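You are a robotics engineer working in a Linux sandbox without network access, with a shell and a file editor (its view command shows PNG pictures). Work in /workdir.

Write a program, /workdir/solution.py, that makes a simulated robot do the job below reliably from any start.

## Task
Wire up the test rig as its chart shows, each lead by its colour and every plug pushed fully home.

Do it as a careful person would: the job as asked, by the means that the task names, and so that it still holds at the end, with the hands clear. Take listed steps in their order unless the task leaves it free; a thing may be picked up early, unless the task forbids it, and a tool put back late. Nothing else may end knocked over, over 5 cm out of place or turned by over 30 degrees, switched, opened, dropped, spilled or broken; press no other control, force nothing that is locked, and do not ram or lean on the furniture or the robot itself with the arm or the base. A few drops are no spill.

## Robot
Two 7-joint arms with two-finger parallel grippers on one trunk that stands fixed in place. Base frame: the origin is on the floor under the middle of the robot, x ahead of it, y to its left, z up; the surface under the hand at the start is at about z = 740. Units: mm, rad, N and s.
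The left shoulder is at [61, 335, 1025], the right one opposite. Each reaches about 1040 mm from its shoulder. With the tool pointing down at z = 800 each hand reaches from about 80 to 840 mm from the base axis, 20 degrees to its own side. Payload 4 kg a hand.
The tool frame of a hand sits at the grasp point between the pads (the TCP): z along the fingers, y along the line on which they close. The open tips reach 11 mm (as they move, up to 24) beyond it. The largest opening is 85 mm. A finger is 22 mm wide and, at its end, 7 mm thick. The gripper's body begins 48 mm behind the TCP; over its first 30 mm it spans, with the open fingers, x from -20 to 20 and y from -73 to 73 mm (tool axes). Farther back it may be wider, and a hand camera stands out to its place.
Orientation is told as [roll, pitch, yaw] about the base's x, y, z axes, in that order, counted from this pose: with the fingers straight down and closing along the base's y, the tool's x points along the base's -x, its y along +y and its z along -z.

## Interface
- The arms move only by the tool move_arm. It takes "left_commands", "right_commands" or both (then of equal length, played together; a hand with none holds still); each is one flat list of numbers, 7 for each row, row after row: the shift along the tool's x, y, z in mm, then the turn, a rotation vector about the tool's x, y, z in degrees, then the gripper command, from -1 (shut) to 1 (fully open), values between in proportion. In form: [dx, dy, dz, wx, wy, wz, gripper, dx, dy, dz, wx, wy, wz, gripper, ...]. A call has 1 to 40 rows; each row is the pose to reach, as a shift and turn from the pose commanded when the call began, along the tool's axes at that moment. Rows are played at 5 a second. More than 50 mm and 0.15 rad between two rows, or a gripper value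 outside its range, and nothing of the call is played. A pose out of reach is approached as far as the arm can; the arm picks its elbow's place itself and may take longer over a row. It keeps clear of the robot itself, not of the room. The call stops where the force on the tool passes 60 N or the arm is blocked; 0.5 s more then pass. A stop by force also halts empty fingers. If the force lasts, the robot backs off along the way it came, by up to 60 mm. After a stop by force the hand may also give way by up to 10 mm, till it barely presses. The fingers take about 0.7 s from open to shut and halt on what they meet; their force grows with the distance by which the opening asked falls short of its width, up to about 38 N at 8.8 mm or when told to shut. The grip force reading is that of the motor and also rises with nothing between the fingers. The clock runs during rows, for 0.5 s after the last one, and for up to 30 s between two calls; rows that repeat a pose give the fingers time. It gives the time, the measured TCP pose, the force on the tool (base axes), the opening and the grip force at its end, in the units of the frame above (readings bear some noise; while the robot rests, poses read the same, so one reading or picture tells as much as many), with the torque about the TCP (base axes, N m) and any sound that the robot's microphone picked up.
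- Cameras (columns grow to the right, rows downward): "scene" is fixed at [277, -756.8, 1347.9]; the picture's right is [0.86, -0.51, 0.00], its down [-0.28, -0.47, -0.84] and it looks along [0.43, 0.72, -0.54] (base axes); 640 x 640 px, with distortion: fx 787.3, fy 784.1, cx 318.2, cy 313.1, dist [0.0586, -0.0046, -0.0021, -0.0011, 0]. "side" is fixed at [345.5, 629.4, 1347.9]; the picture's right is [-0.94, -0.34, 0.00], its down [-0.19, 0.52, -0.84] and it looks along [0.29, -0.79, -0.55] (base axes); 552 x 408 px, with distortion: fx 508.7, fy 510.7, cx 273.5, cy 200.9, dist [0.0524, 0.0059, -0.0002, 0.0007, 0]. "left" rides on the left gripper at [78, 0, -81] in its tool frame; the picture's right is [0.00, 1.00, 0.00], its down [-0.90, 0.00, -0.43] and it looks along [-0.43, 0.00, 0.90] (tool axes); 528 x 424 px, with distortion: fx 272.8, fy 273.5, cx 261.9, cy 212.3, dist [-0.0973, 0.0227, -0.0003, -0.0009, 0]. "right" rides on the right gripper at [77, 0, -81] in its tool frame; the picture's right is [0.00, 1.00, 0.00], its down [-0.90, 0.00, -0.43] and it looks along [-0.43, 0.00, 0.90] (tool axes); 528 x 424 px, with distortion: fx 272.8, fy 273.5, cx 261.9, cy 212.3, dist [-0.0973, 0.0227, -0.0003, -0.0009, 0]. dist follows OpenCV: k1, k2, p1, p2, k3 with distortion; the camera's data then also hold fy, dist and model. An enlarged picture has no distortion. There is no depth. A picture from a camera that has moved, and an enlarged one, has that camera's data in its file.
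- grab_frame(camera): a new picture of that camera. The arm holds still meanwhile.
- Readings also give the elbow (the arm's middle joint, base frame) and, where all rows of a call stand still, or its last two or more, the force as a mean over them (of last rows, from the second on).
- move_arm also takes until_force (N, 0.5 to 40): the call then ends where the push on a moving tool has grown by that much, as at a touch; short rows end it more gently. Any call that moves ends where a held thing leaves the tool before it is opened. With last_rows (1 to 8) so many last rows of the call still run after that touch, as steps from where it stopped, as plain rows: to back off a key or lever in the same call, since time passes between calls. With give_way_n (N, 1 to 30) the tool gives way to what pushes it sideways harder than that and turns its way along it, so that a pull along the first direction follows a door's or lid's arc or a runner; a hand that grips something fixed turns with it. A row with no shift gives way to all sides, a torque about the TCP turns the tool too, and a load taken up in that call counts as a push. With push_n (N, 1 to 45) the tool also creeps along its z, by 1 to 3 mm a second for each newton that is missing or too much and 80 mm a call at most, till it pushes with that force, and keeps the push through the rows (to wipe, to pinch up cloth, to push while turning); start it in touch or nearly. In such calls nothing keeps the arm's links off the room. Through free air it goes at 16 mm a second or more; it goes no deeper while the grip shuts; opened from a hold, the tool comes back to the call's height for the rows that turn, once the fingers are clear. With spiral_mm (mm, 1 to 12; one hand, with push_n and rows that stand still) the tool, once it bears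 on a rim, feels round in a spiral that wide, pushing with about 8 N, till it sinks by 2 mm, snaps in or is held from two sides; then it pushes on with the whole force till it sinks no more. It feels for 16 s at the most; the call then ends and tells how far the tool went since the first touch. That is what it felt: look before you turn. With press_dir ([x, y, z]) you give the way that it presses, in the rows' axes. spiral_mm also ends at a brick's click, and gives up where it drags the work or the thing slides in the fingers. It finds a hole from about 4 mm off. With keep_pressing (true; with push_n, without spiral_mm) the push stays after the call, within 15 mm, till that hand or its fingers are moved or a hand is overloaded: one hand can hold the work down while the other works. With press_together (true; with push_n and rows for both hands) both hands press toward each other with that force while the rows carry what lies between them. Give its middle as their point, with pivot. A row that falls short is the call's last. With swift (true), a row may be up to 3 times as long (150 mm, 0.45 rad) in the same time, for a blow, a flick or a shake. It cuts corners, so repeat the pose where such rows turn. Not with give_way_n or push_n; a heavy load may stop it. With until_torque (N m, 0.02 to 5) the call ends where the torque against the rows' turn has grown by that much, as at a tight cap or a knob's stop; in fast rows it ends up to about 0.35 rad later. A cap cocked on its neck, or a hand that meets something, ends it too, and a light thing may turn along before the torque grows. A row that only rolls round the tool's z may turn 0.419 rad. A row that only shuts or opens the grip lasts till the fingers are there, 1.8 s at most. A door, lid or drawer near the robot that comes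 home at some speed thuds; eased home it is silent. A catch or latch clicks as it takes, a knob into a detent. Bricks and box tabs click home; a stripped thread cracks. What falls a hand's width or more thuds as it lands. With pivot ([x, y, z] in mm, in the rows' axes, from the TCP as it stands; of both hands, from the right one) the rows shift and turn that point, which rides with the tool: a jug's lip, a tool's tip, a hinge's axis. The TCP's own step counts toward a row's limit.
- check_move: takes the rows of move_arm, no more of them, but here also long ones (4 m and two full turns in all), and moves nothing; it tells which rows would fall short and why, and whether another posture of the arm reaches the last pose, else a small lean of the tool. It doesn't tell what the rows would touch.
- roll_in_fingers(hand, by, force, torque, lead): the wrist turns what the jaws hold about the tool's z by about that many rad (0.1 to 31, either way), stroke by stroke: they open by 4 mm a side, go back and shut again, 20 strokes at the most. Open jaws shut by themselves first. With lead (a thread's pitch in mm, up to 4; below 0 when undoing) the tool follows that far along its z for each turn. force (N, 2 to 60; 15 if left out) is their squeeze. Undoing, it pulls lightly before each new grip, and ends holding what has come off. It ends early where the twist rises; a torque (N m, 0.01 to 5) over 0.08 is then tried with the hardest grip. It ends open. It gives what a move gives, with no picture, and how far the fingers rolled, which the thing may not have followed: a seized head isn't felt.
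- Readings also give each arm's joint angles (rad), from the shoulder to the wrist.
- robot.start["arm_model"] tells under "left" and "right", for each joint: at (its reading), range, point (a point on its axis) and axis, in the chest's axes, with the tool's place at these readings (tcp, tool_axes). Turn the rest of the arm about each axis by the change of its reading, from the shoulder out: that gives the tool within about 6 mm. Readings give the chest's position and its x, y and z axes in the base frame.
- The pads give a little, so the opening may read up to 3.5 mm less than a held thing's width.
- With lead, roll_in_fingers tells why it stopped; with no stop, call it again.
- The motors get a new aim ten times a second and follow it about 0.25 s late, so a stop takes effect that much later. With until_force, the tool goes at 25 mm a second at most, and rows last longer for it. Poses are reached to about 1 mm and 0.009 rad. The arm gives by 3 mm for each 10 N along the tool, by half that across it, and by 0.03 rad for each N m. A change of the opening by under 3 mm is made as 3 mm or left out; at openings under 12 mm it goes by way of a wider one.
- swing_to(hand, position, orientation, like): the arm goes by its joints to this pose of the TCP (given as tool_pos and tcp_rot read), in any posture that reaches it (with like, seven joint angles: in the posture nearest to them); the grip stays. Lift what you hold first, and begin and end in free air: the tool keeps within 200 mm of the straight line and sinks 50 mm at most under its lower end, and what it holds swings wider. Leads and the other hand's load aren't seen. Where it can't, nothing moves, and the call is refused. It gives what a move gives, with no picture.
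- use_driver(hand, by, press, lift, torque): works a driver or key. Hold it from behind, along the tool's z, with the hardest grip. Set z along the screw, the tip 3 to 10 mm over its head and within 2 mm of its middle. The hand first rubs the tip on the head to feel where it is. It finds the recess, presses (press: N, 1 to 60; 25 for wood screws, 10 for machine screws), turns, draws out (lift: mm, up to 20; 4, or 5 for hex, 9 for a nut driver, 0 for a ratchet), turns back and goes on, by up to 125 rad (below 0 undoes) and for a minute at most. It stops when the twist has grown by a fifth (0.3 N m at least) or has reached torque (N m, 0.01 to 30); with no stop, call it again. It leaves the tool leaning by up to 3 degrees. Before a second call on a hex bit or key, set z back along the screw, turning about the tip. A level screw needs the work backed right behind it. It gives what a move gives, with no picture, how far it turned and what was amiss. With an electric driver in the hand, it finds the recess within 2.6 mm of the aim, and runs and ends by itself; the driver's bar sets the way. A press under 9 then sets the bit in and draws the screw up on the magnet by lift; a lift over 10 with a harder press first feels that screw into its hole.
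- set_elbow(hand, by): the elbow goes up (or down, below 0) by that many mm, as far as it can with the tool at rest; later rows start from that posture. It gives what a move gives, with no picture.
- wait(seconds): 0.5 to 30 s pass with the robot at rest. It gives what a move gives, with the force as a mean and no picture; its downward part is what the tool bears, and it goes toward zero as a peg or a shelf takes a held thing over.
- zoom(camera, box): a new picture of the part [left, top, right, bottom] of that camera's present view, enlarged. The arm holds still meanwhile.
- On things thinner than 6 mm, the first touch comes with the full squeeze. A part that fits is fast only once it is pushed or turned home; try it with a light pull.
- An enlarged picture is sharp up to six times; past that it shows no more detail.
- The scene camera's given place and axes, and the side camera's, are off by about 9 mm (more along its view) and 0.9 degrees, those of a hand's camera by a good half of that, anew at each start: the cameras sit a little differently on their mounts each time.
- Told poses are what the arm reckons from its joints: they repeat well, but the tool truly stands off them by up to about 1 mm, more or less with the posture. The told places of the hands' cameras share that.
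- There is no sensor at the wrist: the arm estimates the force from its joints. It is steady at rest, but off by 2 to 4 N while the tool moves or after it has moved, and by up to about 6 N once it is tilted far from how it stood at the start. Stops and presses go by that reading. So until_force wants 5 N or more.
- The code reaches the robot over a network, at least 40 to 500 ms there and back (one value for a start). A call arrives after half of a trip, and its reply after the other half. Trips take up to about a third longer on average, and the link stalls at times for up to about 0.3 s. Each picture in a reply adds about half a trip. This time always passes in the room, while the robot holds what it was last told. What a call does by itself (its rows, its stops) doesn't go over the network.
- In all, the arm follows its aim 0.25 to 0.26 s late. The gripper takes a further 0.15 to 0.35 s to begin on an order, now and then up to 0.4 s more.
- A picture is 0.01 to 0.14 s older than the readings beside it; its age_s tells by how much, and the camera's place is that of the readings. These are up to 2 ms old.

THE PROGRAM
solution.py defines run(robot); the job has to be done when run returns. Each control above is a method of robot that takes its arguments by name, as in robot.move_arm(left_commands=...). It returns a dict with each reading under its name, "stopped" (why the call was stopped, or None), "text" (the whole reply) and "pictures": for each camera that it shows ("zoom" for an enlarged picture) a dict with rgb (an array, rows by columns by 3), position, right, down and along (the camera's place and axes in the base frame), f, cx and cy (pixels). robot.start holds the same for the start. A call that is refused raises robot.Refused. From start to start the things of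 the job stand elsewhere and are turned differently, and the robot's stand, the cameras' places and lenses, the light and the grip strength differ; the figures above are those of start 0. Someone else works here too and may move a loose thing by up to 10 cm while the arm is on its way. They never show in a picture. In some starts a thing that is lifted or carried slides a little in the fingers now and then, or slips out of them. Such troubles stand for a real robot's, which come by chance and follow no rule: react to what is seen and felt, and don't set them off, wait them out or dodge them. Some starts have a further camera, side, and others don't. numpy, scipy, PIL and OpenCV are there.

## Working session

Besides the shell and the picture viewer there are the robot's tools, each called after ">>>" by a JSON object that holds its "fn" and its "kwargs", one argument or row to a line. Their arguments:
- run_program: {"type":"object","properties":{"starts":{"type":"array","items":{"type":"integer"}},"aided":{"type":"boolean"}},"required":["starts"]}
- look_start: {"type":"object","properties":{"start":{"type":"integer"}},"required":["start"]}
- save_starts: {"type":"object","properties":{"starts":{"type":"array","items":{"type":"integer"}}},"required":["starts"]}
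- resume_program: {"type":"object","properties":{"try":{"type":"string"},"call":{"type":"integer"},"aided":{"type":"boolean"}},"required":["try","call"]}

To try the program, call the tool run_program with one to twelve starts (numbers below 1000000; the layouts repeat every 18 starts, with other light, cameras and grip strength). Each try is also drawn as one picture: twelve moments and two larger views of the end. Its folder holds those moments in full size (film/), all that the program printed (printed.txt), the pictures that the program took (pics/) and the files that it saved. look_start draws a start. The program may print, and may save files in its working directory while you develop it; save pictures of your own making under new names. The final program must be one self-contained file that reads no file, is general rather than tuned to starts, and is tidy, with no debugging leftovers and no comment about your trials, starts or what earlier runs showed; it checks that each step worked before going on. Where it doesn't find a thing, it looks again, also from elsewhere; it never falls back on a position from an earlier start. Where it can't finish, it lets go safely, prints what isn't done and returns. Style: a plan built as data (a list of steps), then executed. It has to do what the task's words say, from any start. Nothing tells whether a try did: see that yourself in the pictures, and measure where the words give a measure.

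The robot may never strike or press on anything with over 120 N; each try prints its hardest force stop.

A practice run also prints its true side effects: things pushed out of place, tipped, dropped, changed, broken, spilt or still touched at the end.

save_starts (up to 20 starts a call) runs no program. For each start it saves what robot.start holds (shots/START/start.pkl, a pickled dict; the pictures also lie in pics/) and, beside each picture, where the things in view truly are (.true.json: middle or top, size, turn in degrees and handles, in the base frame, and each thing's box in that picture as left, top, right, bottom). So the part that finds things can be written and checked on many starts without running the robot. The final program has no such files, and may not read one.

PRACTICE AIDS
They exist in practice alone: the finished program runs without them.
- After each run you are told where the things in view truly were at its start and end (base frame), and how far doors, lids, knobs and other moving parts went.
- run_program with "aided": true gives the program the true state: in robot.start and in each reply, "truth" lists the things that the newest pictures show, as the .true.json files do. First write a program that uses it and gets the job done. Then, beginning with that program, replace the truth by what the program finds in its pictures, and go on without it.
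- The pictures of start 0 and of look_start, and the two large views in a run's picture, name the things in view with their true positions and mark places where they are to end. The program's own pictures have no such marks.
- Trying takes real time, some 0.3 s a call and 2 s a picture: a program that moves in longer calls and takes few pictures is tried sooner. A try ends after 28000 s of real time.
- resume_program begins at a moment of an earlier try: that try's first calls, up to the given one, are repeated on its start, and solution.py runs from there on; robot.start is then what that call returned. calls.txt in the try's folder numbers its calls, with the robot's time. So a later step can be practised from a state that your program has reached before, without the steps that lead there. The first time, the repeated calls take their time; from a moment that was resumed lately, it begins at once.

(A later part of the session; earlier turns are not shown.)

```bash
cd /workdir; cat src/g_job.py
```

```text
# --------------------------------------------------------------------------
# The steps of the job
# --------------------------------------------------------------------------

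PATIENCE = 3  # failures of one step, after which its lead is taken anew
GIVE_UP = 12  # failures with one lead


class Lead:
    """A lead, its two sockets by the hand that serves each, and how far it has come."""

    def __init__(self, colour, ends):
        self.colour = colour
        self.kind = FLAT if ends[0] in SLOTS else ROUND
        self.sockets = dict(zip(HANDS, sorted(ends, key=lambda name: -SOCKETS[name][1])))
        self.seen_at = None  # where it last lay
        self.by_cord = None  # the hand that holds its cord
        self.off_middle = 0.0  # how far from its middle the cord is held
        self.held = {}  # by hand: the plug's pose in the tool's frame
        self.home = set()  # the hands whose plugs are fully in
        self.loose = set()  # the hands whose plugs stand in their sockets, but not fully in
        self.afresh = False  # whether it is to be put down and taken anew
        self.in_the_way = False  # whether it is to be taken off another lead
        self.laid_down = False

    def in_hand(self):
        return bool(self.held or self.by_cord)


class Job:
    def __init__(self, robot):
        self.arms = Arms(robot)
        self.rig = self.chart = self.table = None
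        self.wide = []  # the views in which the board was found
        self.leads = []
        self.step = None  # the step under way
        self.failures = Counter()  # by step
        self.upset = False  # whether a step has just failed
        self.surveyed = self.inspected = self.clear = False

    @property
    def retry(self):
        """How often the step under way has failed."""
        return self.failures[self.step]

    def socket(self, name):
        return self.rig @ pose(None, SOCKETS[name])

    def free_sockets(self):
        taken = [lead.sockets[hand] for lead in self.leads for hand in lead.home | lead.loose]
        return [name for name in SOCKETS if name not in taken]

    def needs_a_look(self):
        """Whether a plug was heard to come out, and the hands are free to see which."""
        return POP in self.arms.heard and self.surveyed and not any(lead.in_hand() for lead in self.leads)

    def room(self):
        return Room(self.rig, self.chart, [lead.sockets.values() for lead in self.leads if len(lead.home) == 2])

    def travel(self, goals, rest=0):
        """Take hands to poses by a way that is high over the table."""
        arms = self.arms
        arms.move({hand: raised(arms.commanded[hand]) for hand in goals},
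                  {hand: raised(goal) for hand, goal in goals.items()}, goals, step=45, rest=rest)

    def stand_clear(self):
        self.travel({hand: rest_pose(hand) for hand in HANDS})
        self.clear = True

    # ---- looking around

    def overview(self, shift=(0, 0, 0)):
        for hand in HANDS:
            if not self.arms.in_posture(hand):
                self.arms.move({hand: raised(self.arms.commanded[hand])})
                self.arms.swing(hand, overview_pose(hand, (-60, 60, 0)))
        self.travel({hand: overview_pose(hand, shift) for hand in HANDS}, rest=1)
        return [self.arms.look(hand) for hand in HANDS]

    def survey_rig(self):
        """Find the board, then measure the sockets from several sides with both cameras."""
        for shift in ((0, 0, 0), (70, -40, 30), (-40, 60, 40)):
            self.wide = self.overview(shift)
            rig = find_board(self.wide)
            if rig is not None:
                break
        else:
            raise Trouble("the rig is not in sight")
        spots = {"left": carry(rig, [0, 165, 0]), "right": carry(rig, [0, -95, 10])}
        points = carry(rig, list(SOCKETS.values()))
        points, yaw, views = {"left": points[3:], "right": points[:7]}, heading(rig[:3, 0]), []
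        doubt = 23.0 + 7 * self.retry
        for turns, lean, far in (((30, 25), 8, 250), ((-25, -30), 8, 250), ((-35, 35), 38, 230), ((0, 0), 38, 250)):
            far += 15 * self.retry + 40 * (self.rig is not None)
            self.arms.move({hand: tool_seeing(aim(yaw + change, lean), spots[hand], far)
                            for hand, change in zip(HANDS, turns)}, step=45, rest=1)
            views += [self.arms.zoom(hand, points[hand], doubt - 1) for hand in HANDS]
        self.rig = fit_rig(views, rig, doubt, self.free_sockets(), calibrate=self.rig is None)
        self.surveyed = True

    def read_wiring(self):
        place = np.array([-80, 20, 240]) + self.retry * np.array([12, -10, -8])
        self.arms.move({hand: pose(aim(0, 46), carry(self.rig, place + [0, SIDE[hand] * 140, 0])) for hand in HANDS},
                       step=45, rest=1)
        views = [self.arms.look(hand) for hand in HANDS]
        self.chart = find_chart(views, self.rig)
        leads = [Lead(colour, ends) for colour, ends in read_chart(views, self.chart).items()]
        self.leads = sorted(leads, key=lambda lead: (
            lead.kind.flat, SOCKETS[lead.sockets["right"]][1], -SOCKETS[lead.sockets["right"]][0]))
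        self.map_table(self.wide + views)
        for lead in self.leads:
            print("%s: %s to %s" % (lead.colour, lead.sockets["right"], lead.sockets["left"]))

    def map_table(self, views):
        self.table = TableMap(views, self.rig, self.chart, (640, -30), (340, 520))

    def look_down(self, place, roll=0):
        """An enlarged view of a place on the table, or None if it is out of reach."""
        hand = "left" if place[1] > self.rig[1, 3] + 20 else "right"
        tools = [tool_seeing(aim(0, lean, roll), place, 250) for lean in ((24, 10, 34, 0) if roll else (10, 22, 34, 0))]
        tool = next((tool for tool in tools if within_reach(hand, tool)), None)
        if tool is None:
            return None
        self.arms.opening.update({hand: 24.0 for hand in HANDS})
        self.travel(alone_at(hand, tool), rest=1)
        return self.arms.zoom(hand, place, 140)

    def look_at_lead(self, lead, place):
        """Look closely, and again if only a part shows. Returns the lead's line and the map, or None."""
        for last in (False, False, True):
            view = self.look_down(place)
            table = view and TableMap([view], self.rig, self.chart, place[:2], (220, 220))
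            line = view and table.trace(lead.colour)
            if line is None:
                return None
            least = 0.4 if last and self.retry else 0.85
            if least < len(line) / LEAD_LENGTH < 1.45 and view.holds(view.project(line), 10).all():
                if on_board(self.rig, line).any() or self.retry:
                    views = [self.look_down(line.mean(0), roll) for roll in (20, -20)]
                    line = true_line(line, view.eye, [other for other in views if other], lead.colour)
                return line, table
            place = line.mean(0)
        return None

    def find_lead(self, lead):
        for shift in (None, (0, 0, 0), (60, 110, 0), (-60, -40, 30)):
            if shift is not None:
                self.map_table(self.overview(shift))
            places = [lead.seen_at] if shift is None and lead.seen_at is not None else self.table.hints(lead.colour)
            for place in places:
                found = self.look_at_lead(lead, place)
                if found:
                    lead.seen_at = found[0].mean(0)
                    return found
        raise Trouble("the %s lead is not in sight" % lead.colour)

    # ---- getting a plug into each hand

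    def choose_pinch(self, lead, line, table):
        """The hand and the tool's pose with which to pinch a lying cord."""
        others = {other: table.points(other.colour) for other in self.leads if other is not lead and not other.home}
        grips = cord_grips(line, np.vstack([np.zeros((0, 3)), *others.values()]), self.room())
        for other, points in others.items():
            near = (np.linalg.norm(points - line[len(line) // 2], axis=1) < 30).sum() > 5
            if near and not (other.laid_down or lead.in_the_way) and (not grips or grips[0][0] > 0.6 * CROWDED):
                other.in_the_way = True
                raise Trouble("the %s lead is in the way of the %s one" % (other.colour, lead.colour))
        for _, hand, down, lead.off_middle in grips[4 * (self.retry // 2):][:16]:
            if self.arms.reaches(hand, raised(down), down):
                return hand, down
        raise Trouble("the %s lead lies where it can't be gripped" % lead.colour)

    def pinch(self, hand, tool):
        """Shut the fingers on a cord; where they hardly feel it, again a little farther along. Returns the width."""
        arms = self.arms
        for along in (0, 4, -4):
            if along:
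                arms.grip(hand, 14)
                arms.play({hand: [shifted(tool, 8 * UP)] * 2})
            arms.play({hand: [shifted(tool, along * np.cross(tool[:3, 1], UP))] * 2})
            if arms.grip(hand, 0) > 0.5:
                break
        return arms.width(hand)

    def pick_up(self, lead):
        """Pinch the cord at its bend and lift it, so that both plugs hang free."""
        arms = self.arms
        line, table = self.find_lead(lead)
        hand, down = self.choose_pinch(lead, line, table)
        spot = carry(down, PAD_CORNER)
        self.travel(alone_at(hand, shifted(down, 55 * UP)), rest=1)
        shift = cord_shift(arms.zoom(hand, spot, 50), lead.colour, line[np.linalg.norm(line - spot, axis=1) < 45])
        if shift is None:
            raise Trouble("the %s lead is no longer where it was" % lead.colour)
        down = shifted(down, shift)
        arms.move({hand: shifted(down, 14 * UP)}, step=25)
        arms.play(arms.tracks([{hand: shifted(down, 3 * UP)}, {hand: shifted(down, -5 * UP)}], 2), until_force=5)
        height = carry(arms.tool(hand), PAD_CORNER)[2] - spot[2]
        if height > 3.5:
            raise Trouble("the fingers met something over the %s cord" % lead.colour)
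        width = self.pinch(hand, shifted(arms.commanded[hand], -UP * np.clip(height + 3.2, 0, 5.0)))
        if abs(width - lead.kind.pinched) > 2.0 or width < SHUT:
            raise Trouble("the fingers did not get the %s cord" % lead.colour)
        lead.by_cord = hand
        to_plugs = unit((line[0] + line[-1]) / 2 - spot) * [1, 1, 0]
        start = arms.commanded[hand]
        lifted = shifted(start, 80 * to_plugs + (250 + lead.off_middle) * UP)
        arms.move({hand: shifted(start, 50 * to_plugs + 100 * UP)}, {hand: lifted}, step=30)
        arms.move({hand: shifted(between(lifted, self.hang_pose(lead), 0.4), 60 * UP)})

    def hang_pose(self, lead):
        hand = lead.by_cord
        yaw = inward(hand, 40)
        height = (124 if lead.kind.flat else 132) + max(0, lead.off_middle - 10)
        return tool_at(aim(yaw, 30, inward(hand, 20)), HUB + turn("z", yaw) @ [-15, 0, height])

    def other_side(self, hand):
        """A turn that shows a hand another side of the hanging lead after each failure."""
        return about(HUB, inward(hand, 35 * (self.retry % PATIENCE)))

    def spot_plug(self, lead, hand, guess, lean, choose):
        """Look for a hanging plug near a guess, from several places if need be."""
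        for back, aside, reach in ((75, 0, 60), (110, 35, 100), (110, -25, 100)):
            tool = backed(guess @ pose(None, [0, SIDE[hand] * aside, 0]) @ grip_on(lead.kind, lean), back)
            self.arms.move({hand: tool}, rest=1)
            view = self.arms.zoom(hand, carry(guess, [0, 0, 8]), reach)
            plug = choose(find_plugs(view, lead.colour, lead.kind, guess, reach))
            if plug is not None:
                return plug
        raise Trouble("no %s plug hangs in sight" % lead.colour)

    def choose_grip(self, lead, hand, plug, yaw, lean, swivels):
        """The best way to take a hanging plug: a turn of the other hand about it, and the tool's pose then."""
        arms, holder, ways = self.arms, OTHER[hand], []
        for swivel in swivels:
            turned = about(plug[:3, 3], inward(hand, swivel))
            ways += [(cost + 0.3 * angle_between(tool, arms.commanded[hand]) + (swivel != 0) * (18 + abs(swivel) / 7),
                      swivel, turned, tool) for cost, tool in plug_grips(hand, lead.kind, turned @ plug, yaw, lean)]
        ways = [(swivel, turned, tool) for cost, swivel, turned, tool in sorted(ways, key=lambda way: way[0])[:250]
                if within_reach(hand, backed(tool, 40)) and hands_gap(tool, turned @ arms.commanded[holder]) > 4]
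        for swivel, turned, tool in ways[:2] + ways[2:120:8]:
            if arms.reaches(hand, backed(tool, 40), tool) and (
                    not swivel or arms.reaches(holder, turned @ arms.commanded[holder])):
                return turned if swivel else None, tool
        raise Trouble("the %s plug hangs where it can't be taken" % lead.colour)

    def take(self, lead, hand, guess, lean, choose):
        """Close in on a hanging plug, looking again till it hangs still in front of the fingers, and grip it."""
        arms, kind, holder, yaw = self.arms, lead.kind, OTHER[hand], heading(guess[:3, 0])
        plug, moved, swivels = self.spot_plug(lead, hand, guess, lean, choose), np.inf, (0, 30, 55, 80, 105, 125, -20)
        for _ in range(9):
            turned, grip = self.choose_grip(lead, hand, plug, yaw, lean, swivels)
            if turned is not None:
                arms.move({hand: backed(arms.commanded[hand], 30)}, {holder: turned @ arms.commanded[holder]},
                          step=25, rest=8)
                plug, moved, swivels = turned @ plug, np.inf, (0, 25, -25)
            front = in_front(grip, plug)
            aside = np.linalg.norm((inverse(front) @ arms.commanded[hand])[:2, 3])
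            if aside < 5.0 and moved < 3.0:
                break
            arms.move(*[{hand: backed(front, back)} for back in ((70, 40) if aside > 20 else (40,))], step=25, rest=1)
            view = arms.zoom(hand, carry(plug, [0, 0, 6]), 32)
            facing = pose(upright(heading(-grip[:3, 0]), plug[:3, 2]), plug[:3, 3])
            again = min(find_plugs(view, lead.colour, kind, facing, 25),
                        default=None, key=lambda found: np.linalg.norm(found[:3, 3] - plug[:3, 3]))
            if again is None:
                plug, moved = self.spot_plug(lead, hand, guess, lean, choose), np.inf
            else:
                plug, moved = again, np.linalg.norm(np.cross(again[:3, 3] - plug[:3, 3], unit(plug[:3, 3] - view.eye)))
        else:
            raise Trouble("the %s plug does not come to rest" % lead.colour)
        arms.move({hand: backed(front, 20)}, {hand: front}, {hand: grip}, step=12, rest=1)
        if abs(arms.grip(hand, 0) - kind.width) > 1.3:
            self.let_go(hand)
            raise Trouble("the fingers did not get the %s plug" % lead.colour)
        lead.held[hand] = squared(inverse(arms.tool(hand)) @ plug)
< truncated lines 277-333 >
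...near_to(expected, shifts, degrees), []
        for ahead, up, tilt in ((0, 0, 0), (0, -5, 0), (4, 0, -12), (-4, 0, 12), (0, 5, 0), (5, -4, 0), (-5, -4, 0)):
            fits.append(fit_plug(views, lead.colour, lead.kind, expected @ pose(turn("y", tilt), [ahead, 0, up]), prior))
            if all(agree.sum() > max(25, 0.6 * len(agree)) for agree in fits[-1][1]):
                break
        plug, agreement = max(fits, key=lambda fit: sum(np.sqrt(agree.sum()) for agree in fit[1]))
        if all(wrong_way_round(view, lead.colour, lead.kind, plug) for view in views):
            return None
        return plug if all(agree.sum() > max(12, 0.3 * len(agree)) for agree in agreement) else None

    def measure_plugs(self, lead):
        """Hold the plugs side by side, and see with both cameras how each sits in its fingers."""
        arms = self.arms
        places = {hand: pose(upright(inward(hand, 42)), HUB + [0, SIDE[hand] * 55, -15]) for hand in HANDS}
        arms.move({hand: places[hand] @ inverse(lead.held[hand]) for hand in HANDS}, step=30, rest=1)
        for hand in HANDS:
            views = [arms.zoom(eye, carry(places[hand], [0, 0, 5]), 26) for eye in HANDS]
            plug = self.fit_held(lead, hand, views, (8, 0.7, 8), (1.5, 15, 2))
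            if plug is None or not holds_well(lead.kind, inverse(arms.tool(hand)) @ plug):
                del lead.held[hand]
                self.let_go(hand)
                raise Trouble("the %s plug sits badly in the %s hand" % (lead.colour, hand))
            lead.held[hand] = inverse(arms.tool(hand)) @ plug

    # ---- plugging in

    def seat_of(self, lead, hand):
        """The pose of a hand's plug when it is home."""
        yaw = 0 if lead.kind.flat else inward(hand, 30 if hand == "right" else 25)
        return self.socket(lead.sockets[hand]) @ pose(turn("z", yaw))

    def over_socket(self, lead, hand, height):
        """The tool pose that has the plug's tip at a height over its socket."""
        return shifted(self.seat_of(lead, hand), UP * (height + lead.kind.nose)) @ inverse(lead.held[hand])

    def socket_views(self, name):
        """A view from each hand, each shifted so that the socket lies just where it is seen."""
        point = self.socket(name)[:3, 3]
        views = {hand: self.arms.zoom(hand, point + 16 * UP, 27) for hand in HANDS}
        for view in views.values():
            for pixel in find_rings(view, self.rig, 4.5, [name], 0.42 if name in SLOTS else 0.6).values():
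                view.centre = view.centre + pixel - view.project(point)
        return views

    def check_rig(self, lead):
        """Make sure that the rig has not been moved."""
        points = [self.socket(name)[:3, 3] for name in lead.sockets.values()]
        if not any(find_rings(self.arms.zoom(hand, points, 25), self.rig, 4.5, self.free_sockets()) for hand in HANDS):
            self.surveyed = False
            raise Trouble("the rig is no longer where it was")

    def bring_over(self, lead, hand):
        """Bring a plug over its socket, and the other hand to where it sees that from the side."""
        arms, other = self.arms, OTHER[hand]
        hover, socket = self.over_socket(lead, hand, 6), self.socket(lead.sockets[hand])
        if other in lead.held:
            beside = socket @ pose(turn("z", inward(other, (39 if lead.kind.flat else 33) + 7 * (self.retry % 2))),
                                   [-40, 135, 60] if lead.kind.flat else [-20, 105, 55])
            watch = beside @ inverse(lead.held[other])
            arms.move({hand: shifted(hover, [-30, 0, 100]), other: shifted(watch, [-30, 0, 70])}, step=35, rest=1)
            self.check_rig(lead)
            arms.move({hand: shifted(hover, 25 * UP), other: shifted(watch, 10 * UP)}, step=35)
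        else:
            choices = watch_poses(other, socket[:3, 3], self.room(), hover)
            watch = next((tool for tool in choices[2 * self.retry:] + choices if arms.reaches(other, tool)), None)
            if watch is None:
                raise Trouble("there is no place from which to see %s" % lead.sockets[hand])
            arms.move({hand: shifted(hover, 40 * UP), other: watch}, step=35)
        arms.move({hand: hover, other: watch}, step=15, rest=1)

    def settle(self, hand, target, point):
        """Correct a hand's pose till a point of its tool is where it should be."""
        arms = self.arms
        for _ in range(4):
            error = target @ inverse(arms.tool(hand))
            if np.linalg.norm((carry(target, point) - carry(arms.tool(hand), point))[:2]) < 0.3:
                return
            arms.play({hand: [error @ arms.commanded[hand]] * 2})

    def press(self, lead, hand):
        """Push a plug straight down, step by step, and ease off. Returns whether it snapped home."""
        arms, tip = self.arms, carry(lead.held[hand], lead.kind.tip)
        start, asked, idle = arms.tool(hand), arms.commanded[hand], arms.force(hand)[2]
        level = self.socket(lead.sockets[hand])[2, 3]
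        arms.heard.discard(SNAP)
        for _ in range(24):
            tool = arms.tool(hand)
            depth, push = level - carry(tool, tip)[2], arms.force(hand)[2] - idle
            if SNAP in arms.heard or push > (11 if depth < 2.5 else 36) or depth > lead.kind.nose + 2.5:
                break
            goal = shifted(start, UP * (carry(tool, tip)[2] - carry(start, tip)[2] - 3.0))
            if arms.play({hand: [between(arms.commanded[hand], goal @ inverse(tool) @ arms.commanded[hand], 0.8)]}):
                break
        arms.play({hand: [shifted(asked, UP * (arms.tool(hand)[2, 3] - start[2, 3]))] * 2})
        return SNAP in arms.heard

    def sight_plug(self, lead, hand):
        """See how a hovering plug stands to its socket, and put that right. Returns how far it was off."""
        arms, views = self.arms, self.socket_views(lead.sockets[hand])
        plug = self.fit_held(lead, hand, list(views.values()), (3, 1.5, 3), (1.5, 5, 2))
        if plug is None:
            plug = self.fit_held(lead, hand, [views[hand]], (0.25, 1.5, 1.0), (1.5, 0.7, 2))
        if plug is None:
            raise Trouble("the %s plug can't be made out over %s" % (lead.colour, lead.sockets[hand]))
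        lead.held[hand] = inverse(arms.tool(hand)) @ plug
        if carry(inverse(lead.held[hand]), PAD_CORNER)[2] < 0 or lean_on(lead.held[hand]) > 67:
            lead.afresh = True
            raise Trouble("the %s plug has given way between the fingers" % lead.colour)
        hover = self.over_socket(lead, hand, 6)
        off = np.linalg.norm((hover - arms.tool(hand))[:3, 3])
        if off > 3.5:
            arms.move({hand: hover}, step=8, rest=1)
        return off

    def plug_in(self, lead, hand):
        """Line the plug up with its socket by sight, press it home and let go. On the rim, try a little beside."""
        arms = self.arms
        self.bring_over(lead, hand)
        for nudge in ((0, 0), (1.2, 0), (-1.2, 0), (0, 1.0), (0, -1.0), (2.4, 0), (-2.4, 0)):
            if all(self.sight_plug(lead, hand) > 3.5 for _ in range(3)):
                raise Trouble("the %s plug does not stay over %s" % (lead.colour, lead.sockets[hand]))
            low = shifted(self.over_socket(lead, hand, 1.5), self.seat_of(lead, hand)[:3, :2] @ nudge)
            arms.move({hand: low}, rest=1)
            self.settle(hand, low, carry(lead.held[hand], lead.kind.tip))
            if self.press(lead, hand):
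                del lead.held[hand]
                lead.home.add(hand)
                self.inspected = False
                return self.withdraw(hand, lead.kind.width + 6.5)
            arms.move({hand: self.over_socket(lead, hand, 6)}, step=8, rest=1)
        raise Trouble("the %s plug does not go into %s" % (lead.colour, lead.sockets[hand]))

    def standing(self, ends, view):
        """For the plugs that a view shows in their sockets: how far each stands out more than the rest."""
        heights = {}
        for lead, hand in ends:
            seat = self.seat_of(lead, hand)
            prior = near_to(seat, (1, 1, 20), (3, 3, 3))
            fits = [fit_plug([view], lead.colour, lead.kind, shifted(seat, height * UP), prior) for height in (0, 4)]
            plug, (agree,) = max(fits, key=lambda fit: fit[1][0].sum())
            if agree.sum() > 45:
                heights[lead, hand] = plug[2, 3] - seat[2, 3]
        level = np.clip(np.median([*heights.values()] or [0]), -2.5, 2.5)
        return {end: height - level for end, height in heights.items()}

    def inspect(self):
        """Look at every plug that was pushed in, from both sides; a doubtful one again from elsewhere."""
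        doubts = {(lead, hand): [] for lead in self.leads for hand in lead.home}
        popped = POP in self.arms.heard
        for yaw, lean in ((35, 32), (15, 40), (45, 15)):
            if not doubts:
                break
            self.travel({hand: tool_seeing(aim(inward(hand, yaw), lean), carry(self.rig, [-10, 40 + SIDE[hand] * 75, 10]),
                                           340, 22) for hand in HANDS}, rest=1)
            for kind in {lead.kind for lead, _ in doubts}:
                ends = [(lead, hand) for lead in self.leads if lead.kind is kind for hand in lead.home]
                points = [self.seat_of(*end)[:3, 3] + 10 * UP for end in ends]
                views = [self.arms.zoom(hand, points, 22) for hand in HANDS]
                seen = [self.standing(ends, view) for view in views]
                for lead, hand in [end for end in ends if end in doubts]:
                    heights = [found[lead, hand] for found in seen if (lead, hand) in found]
                    if heights and min(heights) < 1.2:
                        del doubts[lead, hand]
                    elif heights:
                        doubts[lead, hand].append("high")
                    elif any(find_rings(view, self.rig, 3.0, [lead.sockets[hand]], 0.8) for view in views):
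                        doubts[lead, hand].append("empty")
        for (lead, hand), findings in doubts.items():
            if len(findings) > 1 or popped:
                print("setback: the %s plug is not home in %s" % (lead.colour, lead.sockets[hand]))
                self.failures[Job.inspect, lead] += 2
                lead.home.discard(hand)
                lead.loose |= {hand} if "high" in findings else set()
            else:
                print("the %s plug snapped into %s, but can't be seen there" % (lead.colour, lead.sockets[hand]))
        self.arms.heard.discard(POP)
        self.inspected, self.clear = True, False

    # ---- after a setback

    def take_stock(self):
        """Find out what the hands still hold, and move them out of whatever they touch."""
        arms, holders = self.arms, set()
        self.upset = False
        for lead in self.leads:
            for hand in [hand for hand in lead.held if not self.grips_plug(lead, hand)]:
                del lead.held[hand]
                if lead.held or lead.home:
                    self.withdraw(hand, OPEN + 10)
                else:
                    lead.by_cord, lead.afresh = hand, True
            lead.afresh |= bool(lead.by_cord) and arms.width(lead.by_cord) < SHUT
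            holders |= {lead.by_cord, *lead.held}
        for hand in HANDS:
            low = arms.commanded[hand][2, 3] < TABLE_Z + 125
            if hand in holders and low:
                arms.move({hand: shifted(arms.commanded[hand], 25 * UP)}, step=10)
            elif hand not in holders and (low or arms.opening[hand] < 15):
                self.let_go(hand)
                self.travel({hand: rest_pose(hand)})
        if not holders - {None} and self.rig is not None and not all(map(arms.in_posture, HANDS)):
            self.overview()

    def choose_spot(self, hand, length):
        """Look for a bare part of the table on which a hand can lay a hanging length of cord."""
        self.travel({eye: overview_pose(eye, (-40, 30, 90 * (eye == hand))) for eye in HANDS}, rest=1)
        table = TableMap([self.arms.look(eye) for eye in HANDS], self.rig, self.chart, (535, 0), (145, 330))
        wanted = np.array([max(self.rig[0, 3] - 190, 450), SIDE[hand] * 20, CORD_Z])
        return next((spot for spot in table.clear_spots(wanted)
                     if within_reach(hand, *laying_poses(hand, spot, 0, length))), wanted)

    def lay_down(self, lead):
        """Put down what the hands hold of a lead: on a bare part of the table, unless one end is plugged in."""
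        arms = self.arms
        for hand in list(lead.held)[0 if lead.home else 1:]:
            del lead.held[hand]
            self.withdraw(hand, OPEN)
        hand = lead.by_cord or next(iter(lead.held), None)
        if hand and self.retry < PATIENCE:
            arms.move({hand: shifted(arms.commanded[hand], UP * max(0, 1130 - arms.commanded[hand][2, 3]))})
            if self.retry == 1 and not arms.in_posture(hand):
                arms.swing(hand, overview_pose(hand, (-40, 30, 90)))
            yaws, length = ((0,), 150) if lead.by_cord else ((65, 45, 25, 0)[self.retry:], 185)
            lead.seen_at, other = self.choose_spot(hand, length), OTHER[hand]
            ways = [laying_poses(hand, lead.seen_at, yaw, length) for yaw in yaws]
            over, *slope, low = next((way for way in ways if arms.reaches(hand, *way)), ways[-1])
            arms.move({hand: over, other: shifted(rest_pose(other), [0, SIDE[other] * 100, 0])}, step=35)
            arms.move(*[{hand: tool} for tool in slope], step=22)
            arms.play(arms.tracks([{hand: low}], 5), until_force=9)
        lead.held, lead.by_cord, lead.laid_down = {}, None, True
        lead.afresh = lead.in_the_way = False
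        if hand:
            self.let_go(hand)

    def unplug(self, lead, hand):
        """Draw a plug out of its socket again."""
        arms, held = self.arms, inverse(grip_on(lead.kind))
        grip = shifted(self.seat_of(lead, hand), 2 * UP * (hand in lead.loose)) @ inverse(held)
        later = [other.sockets.values() for other in self.leads[self.leads.index(lead) + 1:] if len(other.home) == 2]
        if Room(self.rig, self.chart, later).gap(grip, self.seat_of(lead, hand)[2, 3] + 10) < -8:
            raise Trouble("other leads stand in the way to %s" % lead.sockets[hand])
        arms.opening[hand] = lead.kind.width + 7.5
        self.travel(alone_at(hand, backed(grip, 60)))
        arms.move({hand: backed(grip, 20)}, {hand: grip}, step=10, rest=1)
        self.settle(hand, grip, held[:3, 3])
        arms.grip(hand, 0)
        lead.home.discard(hand)
        lead.loose.discard(hand)
        if not self.grips_plug(lead, hand):
            raise Trouble("there is no %s plug in %s" % (lead.colour, lead.sockets[hand]))
        lead.held[hand] = held
        arms.move({hand: shifted(arms.commanded[hand], 24 * UP)}, step=3)
        arms.heard.discard(POP)
        if not lead.home:
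            arms.move({hand: shifted(arms.commanded[hand], [-30, 0, 190])}, step=25)
```

```bash
cd /workdir; cat src/h_plan.py; cat src/f_poses.py
```

```text
# --------------------------------------------------------------------------
# The plan: a list of steps, each an action with its arguments
# --------------------------------------------------------------------------

def failures(job, lead):
    return sum(count for step, count in job.failures.items() if lead in step)


def steps_for(job, lead):
    """The steps that are left for a lead."""
    if lead.in_hand() and (lead.afresh or lead.in_the_way or not job.surveyed or failures(job, lead) >= GIVE_UP):
        return [(Job.lay_down, lead)]
    if lead.in_the_way and job.surveyed and job.failures[Job.pick_up, lead] < PATIENCE:
        return [(Job.pick_up, lead), (Job.lay_down, lead)]
    if len(lead.home) == 2 or not job.surveyed or failures(job, lead) >= GIVE_UP:
        return []
    if lead.home and lead.held:
        return [(Job.plug_in, lead, *lead.held)]
    if lead.home and lead.loose:
        return [(Job.unplug, lead, *lead.loose), (Job.plug_in, lead, *lead.loose)]
    if lead.held:
        steps = [(Job.take_second, lead)] * (len(lead.held) < 2)
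    elif lead.home or lead.loose:
        steps = [(Job.unplug, lead, max(lead.home | lead.loose)), (Job.take_second, lead)]
    else:
        steps = [(Job.pick_up, lead)] * (not lead.by_cord) + [(Job.take_first, lead), (Job.take_second, lead)]
    return steps + [(Job.measure_plugs, lead), (Job.plug_in, lead, "right"), (Job.plug_in, lead, "left")]


def make_plan(job):
    """All steps that are left, as far as they can be told now."""
    def worth_trying(action):
        return [(action,)] if job.failures[action,] <= PATIENCE else []

    if job.upset and job.failures[Job.take_stock,] < GIVE_UP:
        return [(Job.take_stock,)]
    if job.needs_a_look() and worth_trying(Job.inspect):
        return [(Job.inspect,)]
    plan = []
    for lead in sorted(job.leads, key=lambda lead: not lead.in_hand()):
        steps = steps_for(job, lead)
        if (Job.lay_down, lead) in steps:
            return steps
        plan += steps
    if not job.surveyed:
        plan = worth_trying(Job.survey_rig)
    elif not job.leads:
        plan = worth_trying(Job.read_wiring)
    elif plan or not job.inspected:
        plan += worth_trying(Job.inspect)
    return plan or ([] if job.clear else worth_trying(Job.stand_clear))


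def execute(job, plan):
    for job.step in plan:
        action, *arguments = job.step
        action(job, *arguments)
        if job.needs_a_look():
            break


def run(robot):
    """Carry out the plan, and after each setback plan anew from what has been reached."""
    job = Job(robot)
    while plan := make_plan(job):
        try:
            execute(job, plan)
        except (Trouble, robot.Refused, ValueError, IndexError, cv2.error) as trouble:
            print("setback:", trouble)
            job.failures[job.step] += 1
            job.upset = True
            if len(job.step) > 1 and job.retry % PATIENCE == 0:
                job.step[1].afresh = job.step[1].in_hand()
    missing = ["%s lead at %s" % (lead.colour, lead.sockets[hand])
               for lead in job.leads for hand in HANDS if hand not in lead.home]
    if missing or not job.leads:
        print("not done:", ", ".join(missing) or "the rig and its chart were not made out")
    elif not job.inspected:
        print("not done: all plugs snapped in, but they could not be looked over")
    else:
        print("done: all leads are plugged in as the chart shows")
# --------------------------------------------------------------------------
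# Where the hands go
# --------------------------------------------------------------------------

HUB = np.array([555.0, 0.0, 1010.0])  # where plugs pass from hand to hand, in free air
TRAVEL_Z = 960.0
OPEN, SHUT = 26.0, 0.15
STRETCH = (295.0, 700.0)
CROWDED = 60.0  # the cost of a grip whose fingers would land on another cord


def inward(hand, degrees):
    """The yaw that points a hand's fingers toward the other side."""
    return -SIDE[hand] * degrees


def rest_pose(hand):
    return pose(aim(inward(hand, 12), 22), [500, SIDE[hand] * 260, 1020])


def overview_pose(hand, shift=(0, 0, 0)):
    return pose(aim(0, 5), np.add((520, 190, 1040), shift) * [1, SIDE[hand], 1])


def raised(tool):
    return shifted(tool, UP * max(0.0, TRAVEL_Z - tool[2, 3]))


def alone_at(hand, tool):
    """Poses for both hands: one at work, the other at rest and out of its way."""
    other = OTHER[hand]
    for out in (0, 80, 160):
        rest = shifted(rest_pose(other), [0, SIDE[other] * out, 0])
        if min(hands_gap(rest, tool), hands_gap(rest, raised(tool))) > 45:
            break
    return {hand: tool, other: rest}


def within_reach(hand, *tools):
    return all(STRETCH[0] < stretch(hand, tool) < STRETCH[1] for tool in tools)


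def grip_on(kind, lean=50.0):
    """The tool's pose in a plug's frame: the pads on its body, clear of its front."""
    return tool_at(aim(0, lean), [0.5, 0.0, 6.5 if kind.flat else 7.5])


def in_front(grip, plug):
    """Where the fingers come in. A plug that sticks out sideways has a hook in its cord, which they must pass."""
    return grip @ pose(None, [18 * ramp(np.degrees(np.arccos(np.clip(plug[2, 2], -1, 1))), 42, 10), 0, 0])


def squared(held):
    """A plug's pose in the tool's frame, once the pads have centred it and set it straight."""
    axis, across = unit(held[:3, 2] * [1, 0, 1]), np.array([0.0, 1.0, 0.0])
    return pose(np.stack([np.cross(across, axis), across, axis], 1), held[:3, 3] * [1, 0, 1])


def lean_on(held):
    """The angle between the fingers and the plug that they hold."""
    return np.degrees(np.arctan2(held[2, 0], -held[2, 2]))


def holds_well(kind, held):
    """Whether the pads have enough of a plug, and leave its front free."""
    ahead, _, height = carry(inverse(held), PAD_CORNER)
    slope = np.tan(np.radians(lean_on(held)))
    covered = kind.length - height - (ahead / slope if ahead > 0 else -ahead * slope)
    return height > 2.0 and covered > 3.8 and 20 < lean_on(held) < 62


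class Room:
    """The rig, its wiring and the chart, as points that the hands keep away from."""

    def __init__(self, rig, chart, wired):
        blocks = [(BOARD_X, BOARD_Y, (BOARD_Z, BOARD_Z))] + [zip(c.min(0), c.max(0)) for c in HOUSINGS.values()]
        for names in wired:
            ends = np.array([SOCKETS[name] for name in names])
            blocks.append(zip(ends.min(0) - [15, 8, 0], ends.max(0) + [15, 8, 90]))
        points = [carry(rig, box(*[np.linspace(low, high, int((high - low) / 8) + 2) for low, high in block]))
                  for block in blocks]
        face = grid(np.arange(-210, 211, 10), np.arange(0, 301, 10)).reshape(-1, 2)
        self.points = np.vstack(points + [carry(chart, on_chart(face))])
        self.trees = {}

    def gap(self, tool, floor=0.0):
        """The room between a hand and all that is higher than a floor."""
        floor = 4 * round(floor / 4)
        if floor not in self.trees:
            self.trees[floor] = cKDTree(self.points[self.points[:, 2] > floor])
        return (self.trees[floor].query(carry(tool, HAND_BALLS[:, :3]))[0] - HAND_BALLS[:, 3]).min()


def cord_grips(line, others, room):
    """Ways to pinch a lying cord, as cost, hand, tool pose and how far that is from the cord's middle.

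    Near the bend and clear of all else is best.
    """
    middle, grips = len(line) // 2, []
    outward = unit(2 * line[middle] - line[middle - 40] - line[middle + 40] + 1e-6)
    out = line[middle - 20:middle + 21] @ outward
    bend = middle - 20 + int(round(np.nonzero(out > out.max() - 3)[0].mean()))
    for index in range(35 + (bend - 35) % 6, len(line) - 35, 6):
        spot, along = line[index] - UP * (CORD_Z - TABLE_Z), unit(line[index + 8] - line[index - 8])
        strangers = np.vstack([others, line[:index - 35], line[index + 35:]])
        slants = [(30, 0), (15, 0)] + [(20, roll) for roll in (20, -20, 32, -32) if spot[2] > TABLE_Z + 16]
        for yaw in (heading(along), heading(-along)):
            near = np.abs((strangers - spot) @ turn("z", yaw))
            crowded = ((near[:, 0] < 17) & (near[:, 1] < 24)).sum() > 1
            for lean, roll in slants if abs(yaw) < 125 and abs(along[2]) < 0.6 else ():
                tool = tool_at(aim(yaw, lean, roll), spot - turn("z", yaw)[:, 0])
                cost = abs(index - bend) + (30 - lean) / 3 + abs(roll) + max(0, abs(yaw) - 55) / 2 + CROWDED * crowded
                if room.gap(tool, spot[2] + 5) > 2:
                    grips += [(cost + max(0, inward(hand, yaw) - 45) + max(0, 60 - SIDE[hand] * spot[1]) / 8,
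                               hand, tool, abs(index - middle)) for hand in HANDS if within_reach(hand, tool)]
    return sorted(grips, key=lambda grip: grip[0])


def plug_grips(hand, kind, plug, yaw, lean):
    """Tool poses that take a hanging plug from about a heading, each with a cost for how ill it fits the plug."""
    easy = pose(upright(yaw)) @ grip_on(kind, lean)
    tilt = np.cross(plug[:3, 2], UP)
    tilt = unit(tilt + 1e-9) * np.arccos(np.clip(plug[2, 2], -1, 1))
    if kind.flat:
        faces = [(plug[:3, :3] @ turn("z", side + slack), 1.2 * abs(slack))
                 for side in (0, 180) for slack in (0, -10, 10, -22, 22)]
    else:
        faces = [(upright(yaw + inward(hand, more), plug[:3, 2]), 0.0) for more in (0, 10, 20, -12, -25, -45)]
    for face, misfit in faces:
        for righted in np.radians([0, 10, 20]):
            frame = pose(spin(tilt * min(1.0, righted / np.linalg.norm(tilt + 1e-9))) @ face, plug[:3, 3])
            for more in (0, 6, -6):
                tool = frame @ grip_on(kind, lean + more)
                awkward = 1.5 * max(0.0, angle_between(tool, easy) - 35)
                yield misfit + np.degrees(righted) + abs(more) + awkward, tool


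def laying_poses(hand, spot, yaw, length):
    """An arc down to a spot on the table, wide enough that a hanging length of cord trails and does not buckle."""
    along = np.array([0, -SIDE[hand], 0])
    low = tool_at(aim(inward(hand, yaw), 15 - yaw / 6), spot - length / 2 * along + 18 * UP)
    arc = [shifted(low, length * (aside * along + height * UP))
           for aside, height in ((1.25, 1.0), (0.65, 0.76), (0.2, 0.38), (0, 0))]
    return [shifted(low, length * along + 300 * UP)] + arc


def watch_poses(hand, point, room, other):
    """Poses from which an empty hand sees a point of the rig from low down and from its own side."""
    tools = [tool_seeing(aim(inward(hand, yaw), lean), point, distance, angle)
             for distance in (330, 290, 390) for lean, angle in ((40, 28), (30, 28)) for yaw in (38, 48, 28)]
    return [tool for tool in tools if within_reach(hand, tool) and room.gap(tool) > 20 and hands_gap(tool, other) > 25]
```

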